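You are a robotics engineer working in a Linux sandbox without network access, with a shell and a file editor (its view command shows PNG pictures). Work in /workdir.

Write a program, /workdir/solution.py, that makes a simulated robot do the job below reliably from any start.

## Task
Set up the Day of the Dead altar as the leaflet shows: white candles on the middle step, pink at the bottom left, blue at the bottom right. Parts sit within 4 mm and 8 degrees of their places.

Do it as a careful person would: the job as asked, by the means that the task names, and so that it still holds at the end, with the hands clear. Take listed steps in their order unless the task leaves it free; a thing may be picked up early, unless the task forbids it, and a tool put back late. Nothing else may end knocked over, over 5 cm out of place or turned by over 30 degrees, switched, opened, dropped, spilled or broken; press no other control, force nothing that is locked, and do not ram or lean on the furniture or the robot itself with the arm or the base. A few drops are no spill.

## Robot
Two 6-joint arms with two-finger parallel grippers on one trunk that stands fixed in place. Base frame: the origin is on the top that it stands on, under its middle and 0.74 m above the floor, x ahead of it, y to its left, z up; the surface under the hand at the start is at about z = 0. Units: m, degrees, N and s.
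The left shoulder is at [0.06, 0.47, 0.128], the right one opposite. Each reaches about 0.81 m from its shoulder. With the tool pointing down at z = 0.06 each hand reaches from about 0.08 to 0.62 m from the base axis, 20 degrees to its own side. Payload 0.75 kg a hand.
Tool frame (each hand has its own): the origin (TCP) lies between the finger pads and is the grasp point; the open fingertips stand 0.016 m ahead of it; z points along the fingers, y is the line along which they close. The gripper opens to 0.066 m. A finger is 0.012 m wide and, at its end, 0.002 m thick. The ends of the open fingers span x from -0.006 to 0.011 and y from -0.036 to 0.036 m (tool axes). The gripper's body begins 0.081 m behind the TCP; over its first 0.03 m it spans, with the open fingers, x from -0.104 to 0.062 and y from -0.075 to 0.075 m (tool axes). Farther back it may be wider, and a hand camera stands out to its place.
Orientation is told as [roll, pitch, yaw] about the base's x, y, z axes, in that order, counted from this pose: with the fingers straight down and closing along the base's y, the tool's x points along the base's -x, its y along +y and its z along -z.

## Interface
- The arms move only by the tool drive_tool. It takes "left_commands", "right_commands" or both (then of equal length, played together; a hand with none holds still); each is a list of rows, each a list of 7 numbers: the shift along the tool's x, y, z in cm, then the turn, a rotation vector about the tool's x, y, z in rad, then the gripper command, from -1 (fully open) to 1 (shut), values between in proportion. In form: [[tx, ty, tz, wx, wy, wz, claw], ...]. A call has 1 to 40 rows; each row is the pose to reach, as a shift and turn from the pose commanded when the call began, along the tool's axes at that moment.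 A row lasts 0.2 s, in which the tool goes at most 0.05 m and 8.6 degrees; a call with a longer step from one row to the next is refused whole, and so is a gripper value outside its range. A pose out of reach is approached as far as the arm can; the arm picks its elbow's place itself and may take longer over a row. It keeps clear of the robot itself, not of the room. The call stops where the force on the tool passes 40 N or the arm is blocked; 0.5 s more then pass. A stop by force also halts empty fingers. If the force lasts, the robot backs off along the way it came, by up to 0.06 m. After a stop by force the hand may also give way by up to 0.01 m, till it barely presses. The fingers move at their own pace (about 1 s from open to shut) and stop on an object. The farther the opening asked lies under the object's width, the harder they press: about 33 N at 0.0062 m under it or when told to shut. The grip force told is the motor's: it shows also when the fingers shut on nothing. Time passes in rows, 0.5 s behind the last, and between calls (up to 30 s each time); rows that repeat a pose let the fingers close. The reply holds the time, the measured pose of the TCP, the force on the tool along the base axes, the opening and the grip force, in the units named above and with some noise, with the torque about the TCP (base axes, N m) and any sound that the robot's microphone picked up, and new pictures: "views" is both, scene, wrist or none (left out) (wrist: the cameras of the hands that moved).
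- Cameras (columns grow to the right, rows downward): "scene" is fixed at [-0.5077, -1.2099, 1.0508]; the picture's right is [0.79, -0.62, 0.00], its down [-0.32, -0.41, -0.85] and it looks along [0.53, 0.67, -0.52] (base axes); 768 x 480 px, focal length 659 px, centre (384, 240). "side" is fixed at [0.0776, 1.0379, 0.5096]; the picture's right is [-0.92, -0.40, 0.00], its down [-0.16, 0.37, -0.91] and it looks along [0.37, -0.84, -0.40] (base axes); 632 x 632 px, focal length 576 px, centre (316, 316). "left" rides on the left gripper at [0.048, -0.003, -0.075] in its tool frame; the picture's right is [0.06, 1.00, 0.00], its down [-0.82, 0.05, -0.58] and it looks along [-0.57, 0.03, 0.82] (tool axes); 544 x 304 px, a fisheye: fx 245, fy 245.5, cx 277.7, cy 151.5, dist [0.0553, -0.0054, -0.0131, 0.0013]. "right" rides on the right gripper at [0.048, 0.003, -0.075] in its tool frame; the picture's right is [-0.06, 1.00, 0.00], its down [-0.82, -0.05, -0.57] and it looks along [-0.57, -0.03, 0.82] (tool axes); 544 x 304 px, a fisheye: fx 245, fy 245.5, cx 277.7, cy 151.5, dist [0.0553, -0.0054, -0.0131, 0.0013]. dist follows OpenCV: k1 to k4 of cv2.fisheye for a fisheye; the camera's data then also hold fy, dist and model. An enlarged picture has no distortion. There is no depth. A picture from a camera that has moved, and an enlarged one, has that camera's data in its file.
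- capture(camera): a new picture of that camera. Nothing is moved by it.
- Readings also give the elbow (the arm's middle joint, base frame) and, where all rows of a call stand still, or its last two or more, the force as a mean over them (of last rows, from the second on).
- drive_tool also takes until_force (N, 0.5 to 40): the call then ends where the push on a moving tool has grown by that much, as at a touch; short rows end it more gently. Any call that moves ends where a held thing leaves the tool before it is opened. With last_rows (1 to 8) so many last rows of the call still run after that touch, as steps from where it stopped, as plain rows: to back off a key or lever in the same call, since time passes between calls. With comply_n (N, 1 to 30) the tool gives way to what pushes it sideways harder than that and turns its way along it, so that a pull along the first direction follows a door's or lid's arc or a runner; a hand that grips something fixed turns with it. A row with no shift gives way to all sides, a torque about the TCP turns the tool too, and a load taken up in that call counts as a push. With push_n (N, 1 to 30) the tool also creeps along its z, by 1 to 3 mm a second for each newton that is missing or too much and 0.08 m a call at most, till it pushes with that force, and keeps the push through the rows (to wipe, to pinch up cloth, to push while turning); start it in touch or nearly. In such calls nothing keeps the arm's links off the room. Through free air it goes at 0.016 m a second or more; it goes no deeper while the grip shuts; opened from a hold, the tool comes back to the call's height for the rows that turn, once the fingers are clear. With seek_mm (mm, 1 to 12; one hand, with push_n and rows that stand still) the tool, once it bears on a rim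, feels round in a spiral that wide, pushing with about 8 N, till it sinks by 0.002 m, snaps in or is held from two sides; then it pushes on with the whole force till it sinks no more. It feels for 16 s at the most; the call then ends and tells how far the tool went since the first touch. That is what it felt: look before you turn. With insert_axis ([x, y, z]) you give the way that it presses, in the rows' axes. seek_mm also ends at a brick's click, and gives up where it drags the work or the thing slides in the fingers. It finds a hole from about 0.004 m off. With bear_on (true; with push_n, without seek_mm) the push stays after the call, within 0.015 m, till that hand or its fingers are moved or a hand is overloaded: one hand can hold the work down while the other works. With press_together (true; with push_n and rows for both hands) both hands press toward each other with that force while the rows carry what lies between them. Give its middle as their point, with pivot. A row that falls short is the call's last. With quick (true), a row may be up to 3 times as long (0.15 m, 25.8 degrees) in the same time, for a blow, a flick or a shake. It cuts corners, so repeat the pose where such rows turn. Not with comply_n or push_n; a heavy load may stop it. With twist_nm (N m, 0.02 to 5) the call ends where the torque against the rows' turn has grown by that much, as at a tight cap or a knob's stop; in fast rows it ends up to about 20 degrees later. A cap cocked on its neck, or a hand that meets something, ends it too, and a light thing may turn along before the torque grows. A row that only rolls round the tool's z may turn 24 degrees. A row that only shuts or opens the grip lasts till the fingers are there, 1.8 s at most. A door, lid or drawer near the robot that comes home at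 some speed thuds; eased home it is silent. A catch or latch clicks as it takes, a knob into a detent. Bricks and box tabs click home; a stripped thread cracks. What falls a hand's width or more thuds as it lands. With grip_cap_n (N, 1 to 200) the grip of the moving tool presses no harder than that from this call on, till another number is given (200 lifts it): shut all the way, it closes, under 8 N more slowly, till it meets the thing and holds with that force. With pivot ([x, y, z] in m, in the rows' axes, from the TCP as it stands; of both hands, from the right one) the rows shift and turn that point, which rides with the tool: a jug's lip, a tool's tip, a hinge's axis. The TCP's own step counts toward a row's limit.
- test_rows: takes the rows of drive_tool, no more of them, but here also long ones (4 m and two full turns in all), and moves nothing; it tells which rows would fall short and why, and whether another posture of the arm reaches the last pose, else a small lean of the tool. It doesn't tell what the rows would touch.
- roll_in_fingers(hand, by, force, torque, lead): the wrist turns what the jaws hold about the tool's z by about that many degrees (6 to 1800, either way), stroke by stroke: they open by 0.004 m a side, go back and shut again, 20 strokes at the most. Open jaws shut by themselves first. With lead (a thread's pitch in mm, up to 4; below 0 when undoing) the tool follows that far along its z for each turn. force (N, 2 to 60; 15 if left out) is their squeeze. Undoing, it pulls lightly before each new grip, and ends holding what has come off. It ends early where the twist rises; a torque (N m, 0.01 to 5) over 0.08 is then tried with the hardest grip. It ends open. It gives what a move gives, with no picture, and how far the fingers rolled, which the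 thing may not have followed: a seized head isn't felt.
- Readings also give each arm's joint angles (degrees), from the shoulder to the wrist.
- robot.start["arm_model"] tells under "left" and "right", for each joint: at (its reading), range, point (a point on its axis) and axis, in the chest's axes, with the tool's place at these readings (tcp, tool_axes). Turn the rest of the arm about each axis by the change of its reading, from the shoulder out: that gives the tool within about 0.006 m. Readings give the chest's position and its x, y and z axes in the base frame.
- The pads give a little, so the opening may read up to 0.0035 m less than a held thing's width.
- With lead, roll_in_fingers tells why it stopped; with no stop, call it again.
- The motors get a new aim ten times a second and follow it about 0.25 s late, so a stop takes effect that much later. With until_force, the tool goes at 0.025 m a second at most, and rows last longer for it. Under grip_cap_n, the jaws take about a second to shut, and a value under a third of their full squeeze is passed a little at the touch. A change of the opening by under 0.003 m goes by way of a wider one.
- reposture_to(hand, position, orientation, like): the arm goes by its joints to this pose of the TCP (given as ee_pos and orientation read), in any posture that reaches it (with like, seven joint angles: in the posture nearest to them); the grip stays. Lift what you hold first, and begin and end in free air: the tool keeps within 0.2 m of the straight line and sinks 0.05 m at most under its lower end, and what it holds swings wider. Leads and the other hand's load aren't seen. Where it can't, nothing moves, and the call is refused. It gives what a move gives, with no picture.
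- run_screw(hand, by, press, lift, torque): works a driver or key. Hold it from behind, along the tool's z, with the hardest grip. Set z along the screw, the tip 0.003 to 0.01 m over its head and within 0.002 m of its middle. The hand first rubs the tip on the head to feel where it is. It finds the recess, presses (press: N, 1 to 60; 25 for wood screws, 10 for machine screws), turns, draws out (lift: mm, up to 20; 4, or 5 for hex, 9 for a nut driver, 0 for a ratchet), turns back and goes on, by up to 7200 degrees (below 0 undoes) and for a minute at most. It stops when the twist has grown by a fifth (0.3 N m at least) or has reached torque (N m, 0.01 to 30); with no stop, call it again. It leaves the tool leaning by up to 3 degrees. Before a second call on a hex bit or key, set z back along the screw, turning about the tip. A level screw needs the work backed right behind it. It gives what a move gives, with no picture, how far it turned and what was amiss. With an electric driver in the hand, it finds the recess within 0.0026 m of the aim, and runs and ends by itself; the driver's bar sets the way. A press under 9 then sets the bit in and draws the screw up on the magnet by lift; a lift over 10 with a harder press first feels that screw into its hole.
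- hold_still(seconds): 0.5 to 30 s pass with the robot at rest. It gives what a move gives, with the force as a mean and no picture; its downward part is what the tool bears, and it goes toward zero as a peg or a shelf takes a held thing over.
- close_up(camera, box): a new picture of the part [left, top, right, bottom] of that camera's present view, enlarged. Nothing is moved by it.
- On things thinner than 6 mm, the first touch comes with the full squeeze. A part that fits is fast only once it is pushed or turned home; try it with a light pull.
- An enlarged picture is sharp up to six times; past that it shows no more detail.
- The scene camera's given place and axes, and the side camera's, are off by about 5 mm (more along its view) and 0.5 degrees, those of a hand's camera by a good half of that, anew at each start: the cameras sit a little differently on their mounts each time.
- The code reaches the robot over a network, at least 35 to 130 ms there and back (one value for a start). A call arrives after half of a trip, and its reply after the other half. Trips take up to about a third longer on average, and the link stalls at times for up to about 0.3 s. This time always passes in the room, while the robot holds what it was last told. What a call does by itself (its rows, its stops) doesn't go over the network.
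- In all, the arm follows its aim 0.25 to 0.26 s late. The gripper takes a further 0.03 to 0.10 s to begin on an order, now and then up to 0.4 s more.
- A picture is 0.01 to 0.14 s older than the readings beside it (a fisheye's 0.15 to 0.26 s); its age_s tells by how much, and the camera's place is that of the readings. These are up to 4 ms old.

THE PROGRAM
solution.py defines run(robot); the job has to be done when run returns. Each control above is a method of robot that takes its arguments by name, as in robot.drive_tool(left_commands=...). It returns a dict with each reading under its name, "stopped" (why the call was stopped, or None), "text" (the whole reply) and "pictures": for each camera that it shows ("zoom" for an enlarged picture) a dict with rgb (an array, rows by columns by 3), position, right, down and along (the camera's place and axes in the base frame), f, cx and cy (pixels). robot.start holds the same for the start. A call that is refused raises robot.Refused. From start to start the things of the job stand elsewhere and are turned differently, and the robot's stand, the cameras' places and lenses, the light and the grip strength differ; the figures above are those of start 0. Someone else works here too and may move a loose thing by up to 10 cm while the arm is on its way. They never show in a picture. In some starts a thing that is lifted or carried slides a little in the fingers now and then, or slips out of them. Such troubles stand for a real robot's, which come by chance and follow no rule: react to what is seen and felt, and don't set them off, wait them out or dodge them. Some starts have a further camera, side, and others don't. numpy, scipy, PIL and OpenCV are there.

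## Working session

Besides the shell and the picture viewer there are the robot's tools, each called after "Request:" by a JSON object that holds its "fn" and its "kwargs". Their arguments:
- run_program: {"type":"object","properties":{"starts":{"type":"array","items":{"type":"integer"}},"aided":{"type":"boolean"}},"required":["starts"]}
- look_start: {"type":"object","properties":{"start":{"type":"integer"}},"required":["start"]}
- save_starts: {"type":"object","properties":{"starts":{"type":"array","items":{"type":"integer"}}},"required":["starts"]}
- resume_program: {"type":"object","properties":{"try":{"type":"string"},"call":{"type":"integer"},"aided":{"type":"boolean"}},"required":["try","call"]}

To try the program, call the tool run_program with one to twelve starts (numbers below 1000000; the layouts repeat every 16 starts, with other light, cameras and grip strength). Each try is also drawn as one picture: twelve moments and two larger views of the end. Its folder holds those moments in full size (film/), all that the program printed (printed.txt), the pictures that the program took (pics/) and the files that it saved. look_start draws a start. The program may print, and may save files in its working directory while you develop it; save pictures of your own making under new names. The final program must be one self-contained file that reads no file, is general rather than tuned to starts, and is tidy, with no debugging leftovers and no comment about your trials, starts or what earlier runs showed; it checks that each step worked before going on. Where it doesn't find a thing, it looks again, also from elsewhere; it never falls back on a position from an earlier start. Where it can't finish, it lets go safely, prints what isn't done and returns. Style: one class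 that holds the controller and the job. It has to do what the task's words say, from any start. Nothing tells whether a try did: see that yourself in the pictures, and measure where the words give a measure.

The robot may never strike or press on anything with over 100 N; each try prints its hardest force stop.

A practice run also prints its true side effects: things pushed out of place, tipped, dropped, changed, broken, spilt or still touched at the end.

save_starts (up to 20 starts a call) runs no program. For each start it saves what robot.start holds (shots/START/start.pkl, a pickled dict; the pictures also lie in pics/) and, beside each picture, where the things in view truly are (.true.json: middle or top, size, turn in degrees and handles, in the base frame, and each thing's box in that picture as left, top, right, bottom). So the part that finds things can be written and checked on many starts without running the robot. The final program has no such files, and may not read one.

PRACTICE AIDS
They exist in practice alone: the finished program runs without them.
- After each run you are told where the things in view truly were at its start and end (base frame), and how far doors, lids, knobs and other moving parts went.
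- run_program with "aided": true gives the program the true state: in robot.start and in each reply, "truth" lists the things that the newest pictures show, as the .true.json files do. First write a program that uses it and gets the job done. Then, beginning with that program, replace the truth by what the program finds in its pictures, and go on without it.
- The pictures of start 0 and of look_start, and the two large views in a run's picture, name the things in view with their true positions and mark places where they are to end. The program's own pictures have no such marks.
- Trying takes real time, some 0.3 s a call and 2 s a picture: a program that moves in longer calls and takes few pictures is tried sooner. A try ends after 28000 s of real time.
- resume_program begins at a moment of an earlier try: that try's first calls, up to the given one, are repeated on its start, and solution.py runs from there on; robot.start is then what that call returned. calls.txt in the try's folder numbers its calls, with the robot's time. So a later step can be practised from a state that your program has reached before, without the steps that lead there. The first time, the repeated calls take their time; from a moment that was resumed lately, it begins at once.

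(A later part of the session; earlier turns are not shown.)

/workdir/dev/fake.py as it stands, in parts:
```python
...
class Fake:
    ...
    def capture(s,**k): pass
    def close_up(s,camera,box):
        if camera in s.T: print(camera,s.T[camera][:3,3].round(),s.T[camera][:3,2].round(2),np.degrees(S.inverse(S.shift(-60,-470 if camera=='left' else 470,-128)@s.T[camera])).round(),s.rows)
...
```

View /tmp/end3.png

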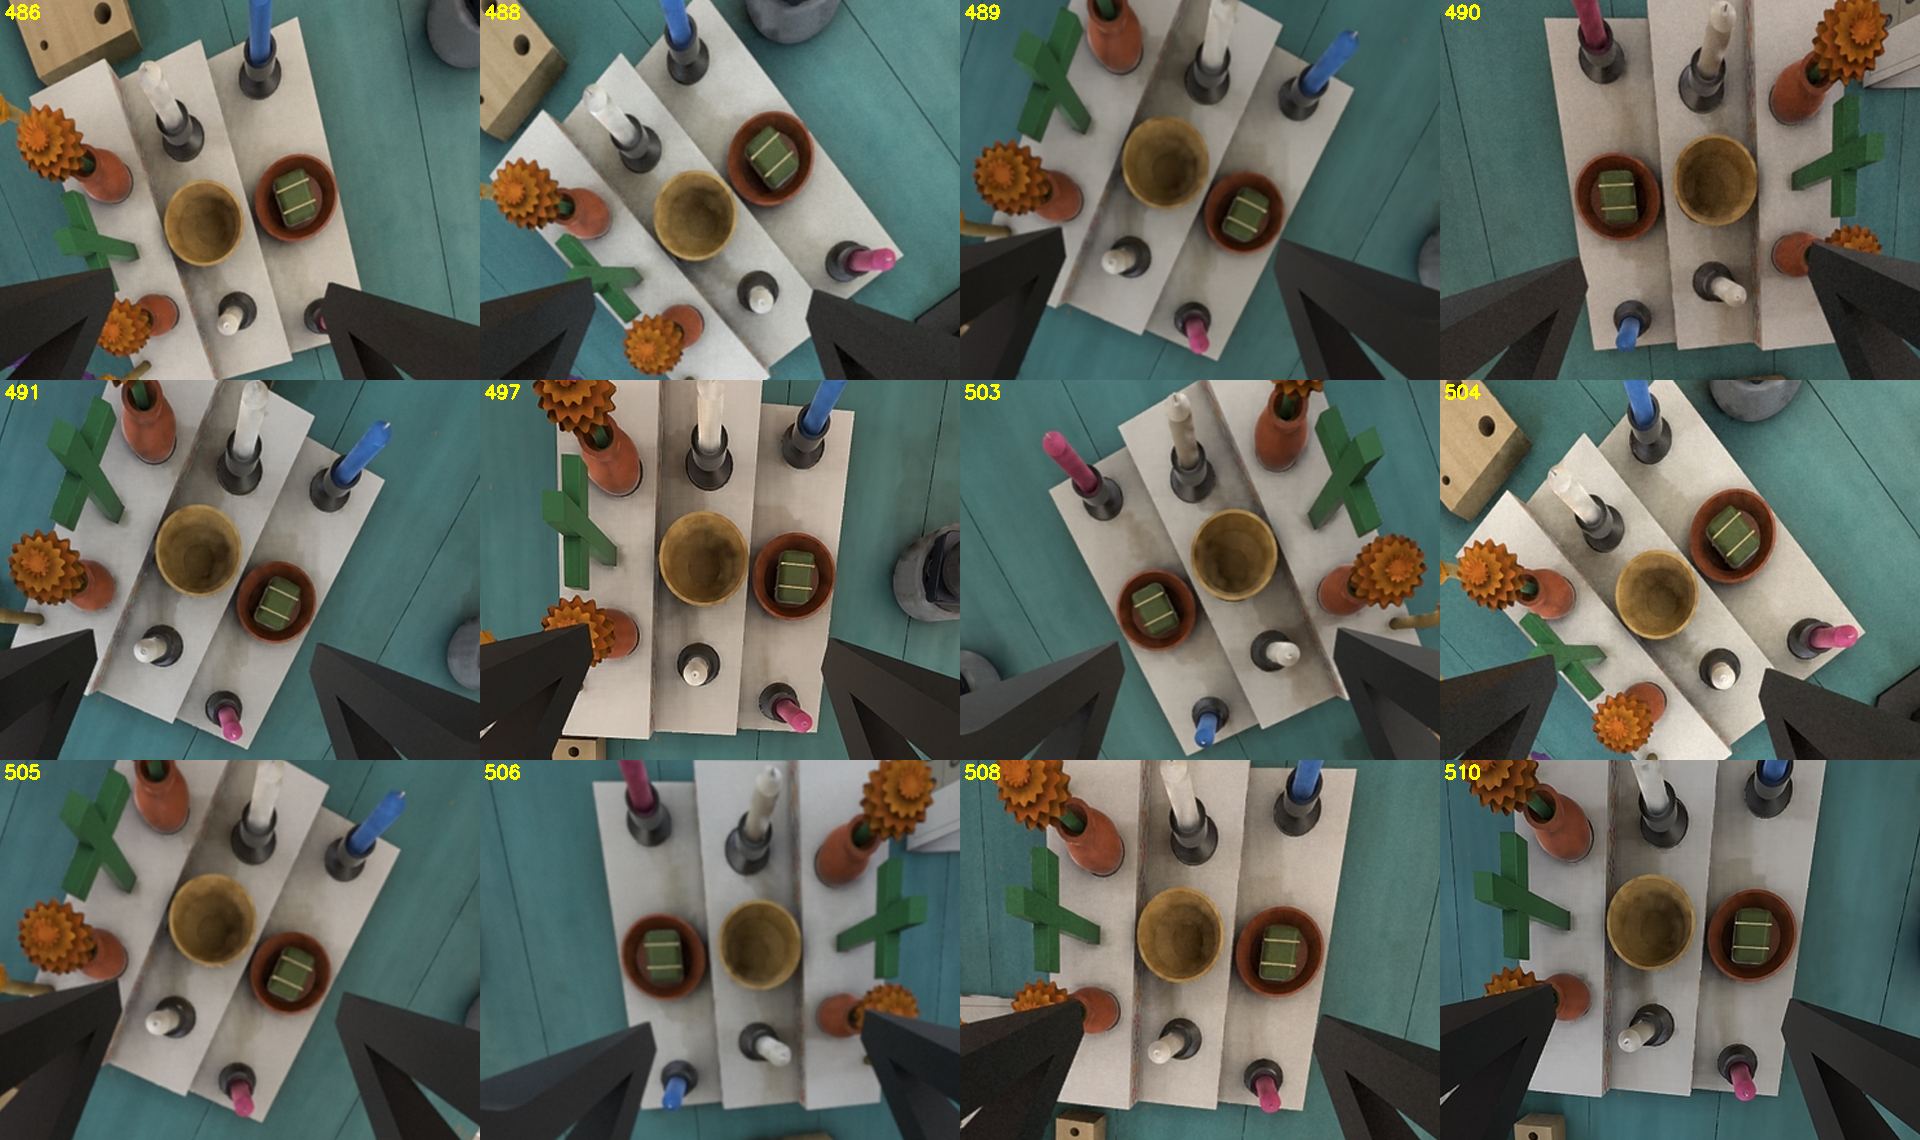

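```bash
cd /workdir; cat > solution.py <<'EOF'
import numpy as np
def run(robot):
    for cam in ("scene", "side"):
        try:
            p = robot.capture(camera=cam)["pictures"][cam]
            d = np.array([.28, .07, .05]) - p["position"]
            u = p["cx"] + p["f"] * d @ p["right"] / (d @ p["along"]); v = p["cy"] + p["f"] * d @ p["down"] / (d @ p["along"])
            r = robot.close_up(camera=cam, box=[int(u - 30), int(v - 25), int(u + 30), int(v + 25)])
            for t in r.get("truth") or []:
                print(cam, {k: t[k] for k in t if k not in ("size", "box", "handles")} if isinstance(t, dict) else (t, str(r["truth"][t])[:1500]))
        except Exception as e:
            print(cam, e)
EOF
```

```text
(no output)
```

Request:
{"fn": "resume_program", "kwargs": {"try": "055_start505", "call": 474, "aided": true}}

```text
start 505: the program ran to its end; ended at 1220 s after 4 calls; force stops 0; side effects: none; picture: runs/056_start505/film.png
truly, at the start (base frame, m): wooden cross middle [0.487, -0.3, 0.084], turned -92.0 degrees; clay candlestick middle [0.286, 0.525, 0.022], turned 34.0 degrees; altar candle middle [0.415, -0.222, 0.052], turned -92.0 degrees; clay candlestick middle [0.292, 0.303, 0.022], turned 14.0 degrees; altar candle middle [0.411, -0.322, 0.052], turned -92.0 degrees; clay candlestick middle [0.249, 0.443, 0.022], turned -162.0 degrees; altar candle middle [0.409, -0.371, 0.052], turned -92.0 degrees; clay candlestick middle [0.115, 0.223, 0.022], turned 26.0 degrees; altar candle middle [0.413, -0.272, 0.052], turned -92.0 degrees; bud vase middle [0.426, 0.422, 0.029], turned 85.0 degrees; paper marigold middle [0.529, -0.113, 0.013], turned -179.0 degrees; bud vase middle [0.381, 0.539, 0.029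], turned -93.0 degrees; paper marigold middle [0.577, -0.174, 0.013], turned 160.0 degrees; cane arch middle [0.528, 0.453, 0.117], turned -90.0 degrees; vine ring middle [0.428, 0.319, 0.008], turned -98.0 degrees; gourd bowl middle [0.217, -0.34, 0.021], turned 87.0 degrees
truly, at the end (base frame, m): wooden cross middle [0.46, 0.07, 0.136], turned 88.0 degrees; clay candlestick middle [0.374, -0.025, 0.081], turned -175.0 degrees; altar candle middle [0.376, 0.166, 0.127], turned 16.0 degrees; clay candlestick middle [0.376, 0.166, 0.081], turned -106.0 degrees; altar candle middle [0.374, -0.025, 0.127], turned -107.0 degrees; clay candlestick middle [0.28, -0.065, 0.049], turned 114.0 degrees; altar candle middle [0.28, 0.206, 0.095], turned 29.0 degrees; clay candlestick middle [0.28, 0.205, 0.049], turned 58.0 degrees; altar candle middle [0.281, -0.065, 0.095], turned -56.0 degrees; bud vase middle [0.452, 0.0, 0.12], turned -171.0 degrees; paper marigold middle [0.452, 0.0, 0.157], turned 104.0 degrees; bud vase middle [0.453, 0.139, 0.12], turned -2.0 degrees; paper marigold middle [0.453, 0.14, 0.157], turned 130.0 degrees; cane arch middle [0.49, 0.07, 0.169], turned -90.0 degrees; vine ring middle [0.374, 0.07, 0.067], turned 98.0 degrees; gourd bowl middle [0.374, 0.07, 0.088], turned -148.0 degrees
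, 'tilt': 0, 'foot_top_z': [0.103, 0.211]}
scene {'name': 'bud vase', 'centre': [0.453, 0.139, 0.12], 'yaw': -2.0, 'tilt': 0, 'foot_top_z': [0.091, 0.149]}
scene {'name': 'paper marigold', 'centre': [0.453, 0.14, 0.157], 'yaw': 130.0, 'tilt': 0, 'foot_top_z': [0.103, 0.211]}
scene {'name': 'cane arch', 'centre': [0.49, 0.07, 0.169], 'yaw': -90.0, 'tilt': 0, 'foot_top_z': [0.058, 0.279]}
scene {'name': 'vine ring', 'centre': [0.374, 0.07, 0.067], 'yaw': 98.0, 'tilt': 0, 'foot_top_z': [0.059, 0.074]}
scene {'name': 'gourd bowl', 'centre': [0.374, 0.07, 0.088], 'yaw': -148.0, 'tilt': 2, 'foot_top_z': [0.065, 0.111]}
side {'name': 'wooden cross', 'centre': [0.46, 0.07, 0.136], 'yaw': 88.0, 'tilt': 0, 'foot_top_z': [0.058, 0.213]}
side {'name': 'clay candlestick', 'centre': [0.374, -0.025, 0.081], 'yaw': -175.0, 'tilt': 0, 'foot_top_z': [0.059, 0.103]}
side {'name': 'altar candle', 'centre': [0.376, 0.166, 0.127], 'yaw': 16.0, 'tilt': 0, 'foot_top_z': [0.081, 0.173]}
side {'name': 'clay candlestick', 'centre': [0.376, 0.166, 0.081], 'yaw': -106.0, 'tilt': 0, 'foot_top_z': [0.059, 0.103]}
side {'name': 'altar candle', 'centre': [0.374, -0.025, 0.127], 'yaw': -107.0, 'tilt': 0, 'foot_top_z': [0.081, 0.173]}
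side {'name': 'clay candlestick', 'centre': [0.28, -0.065, 0.049], 'yaw': 114.0, 'tilt': 0, 'foot_top_z': [0.027, 0.071]}
side {'name': 'altar candle', 'centre': [0.28, 0.206, 0.095], 'yaw': 29.0, 'tilt': 0, 'foot_top_z': [0.049, 0.141]}
side {'name': 'clay candlestick', 'centre': [0.28, 0.205, 0.049], 'yaw': 58.0, 'tilt': 0, 'foot_top_z': [0.027, 0.071]}
side {'name': 'altar candle', 'centre': [0.281, -0.065, 0.095], 'yaw': -56.0, 'tilt': 0, 'foot_top_z': [0.049, 0.141]}
side {'name': 'bud vase', 'centre': [0.452, 0.0, 0.12], 'yaw': -171.0, 'tilt': 0, 'foot_top_z': [0.091, 0.149]}
side {'name': 'paper marigold', 'centre': [0.452, 0.0, 0.157], 'yaw': 104.0, 'tilt': 0, 'foot_top_z': [0.103, 0.211]}
side {'name': 'bud vase', 'centre': [0.453, 0.139, 0.12], 'yaw': -2.0, 'tilt': 0, 'foot_top_z': [0.091, 0.149]}
side {'name': 'paper marigold', 'centre': [0.453, 0.14, 0.157], 'yaw': 130.0, 'tilt': 0, 'foot_top_z': [0.103, 0.211]}
side {'name': 'cane arch', 'centre': [0.49, 0.07, 0.169], 'yaw': -90.0, 'tilt': 0, 'foot_top_z': [0.058, 0.279]}
side {'name': 'vine ring', 'centre': [0.374, 0.07, 0.067], 'yaw': 98.0, 'tilt': 0, 'foot_top_z': [0.059, 0.074]}
side {'name': 'gourd bowl', 'centre': [0.374, 0.07, 0.088], 'yaw': -148.0, 'tilt': 2, 'foot_top_z': [0.065, 0.111]}
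```

```bash
cd /workdir; cp dev/final_v7.py solution.py; cmp solution.py runs/055_start505/solution.py && echo "solution.py = tested build"; grep -n -E "#D|self\.log|open\(|pickle|truth|start [0-9]|trial" solution.py; awk 'length>120' solution.py | wc -l; grep -c "^class " solution.py; tail -5 solution.py
```

```text
solution.py = tested build
0
1
                self.attempt(self.review, middle(self.altar) + 50 * UP)


def run(robot):
    AltarSetter(robot).work()
```

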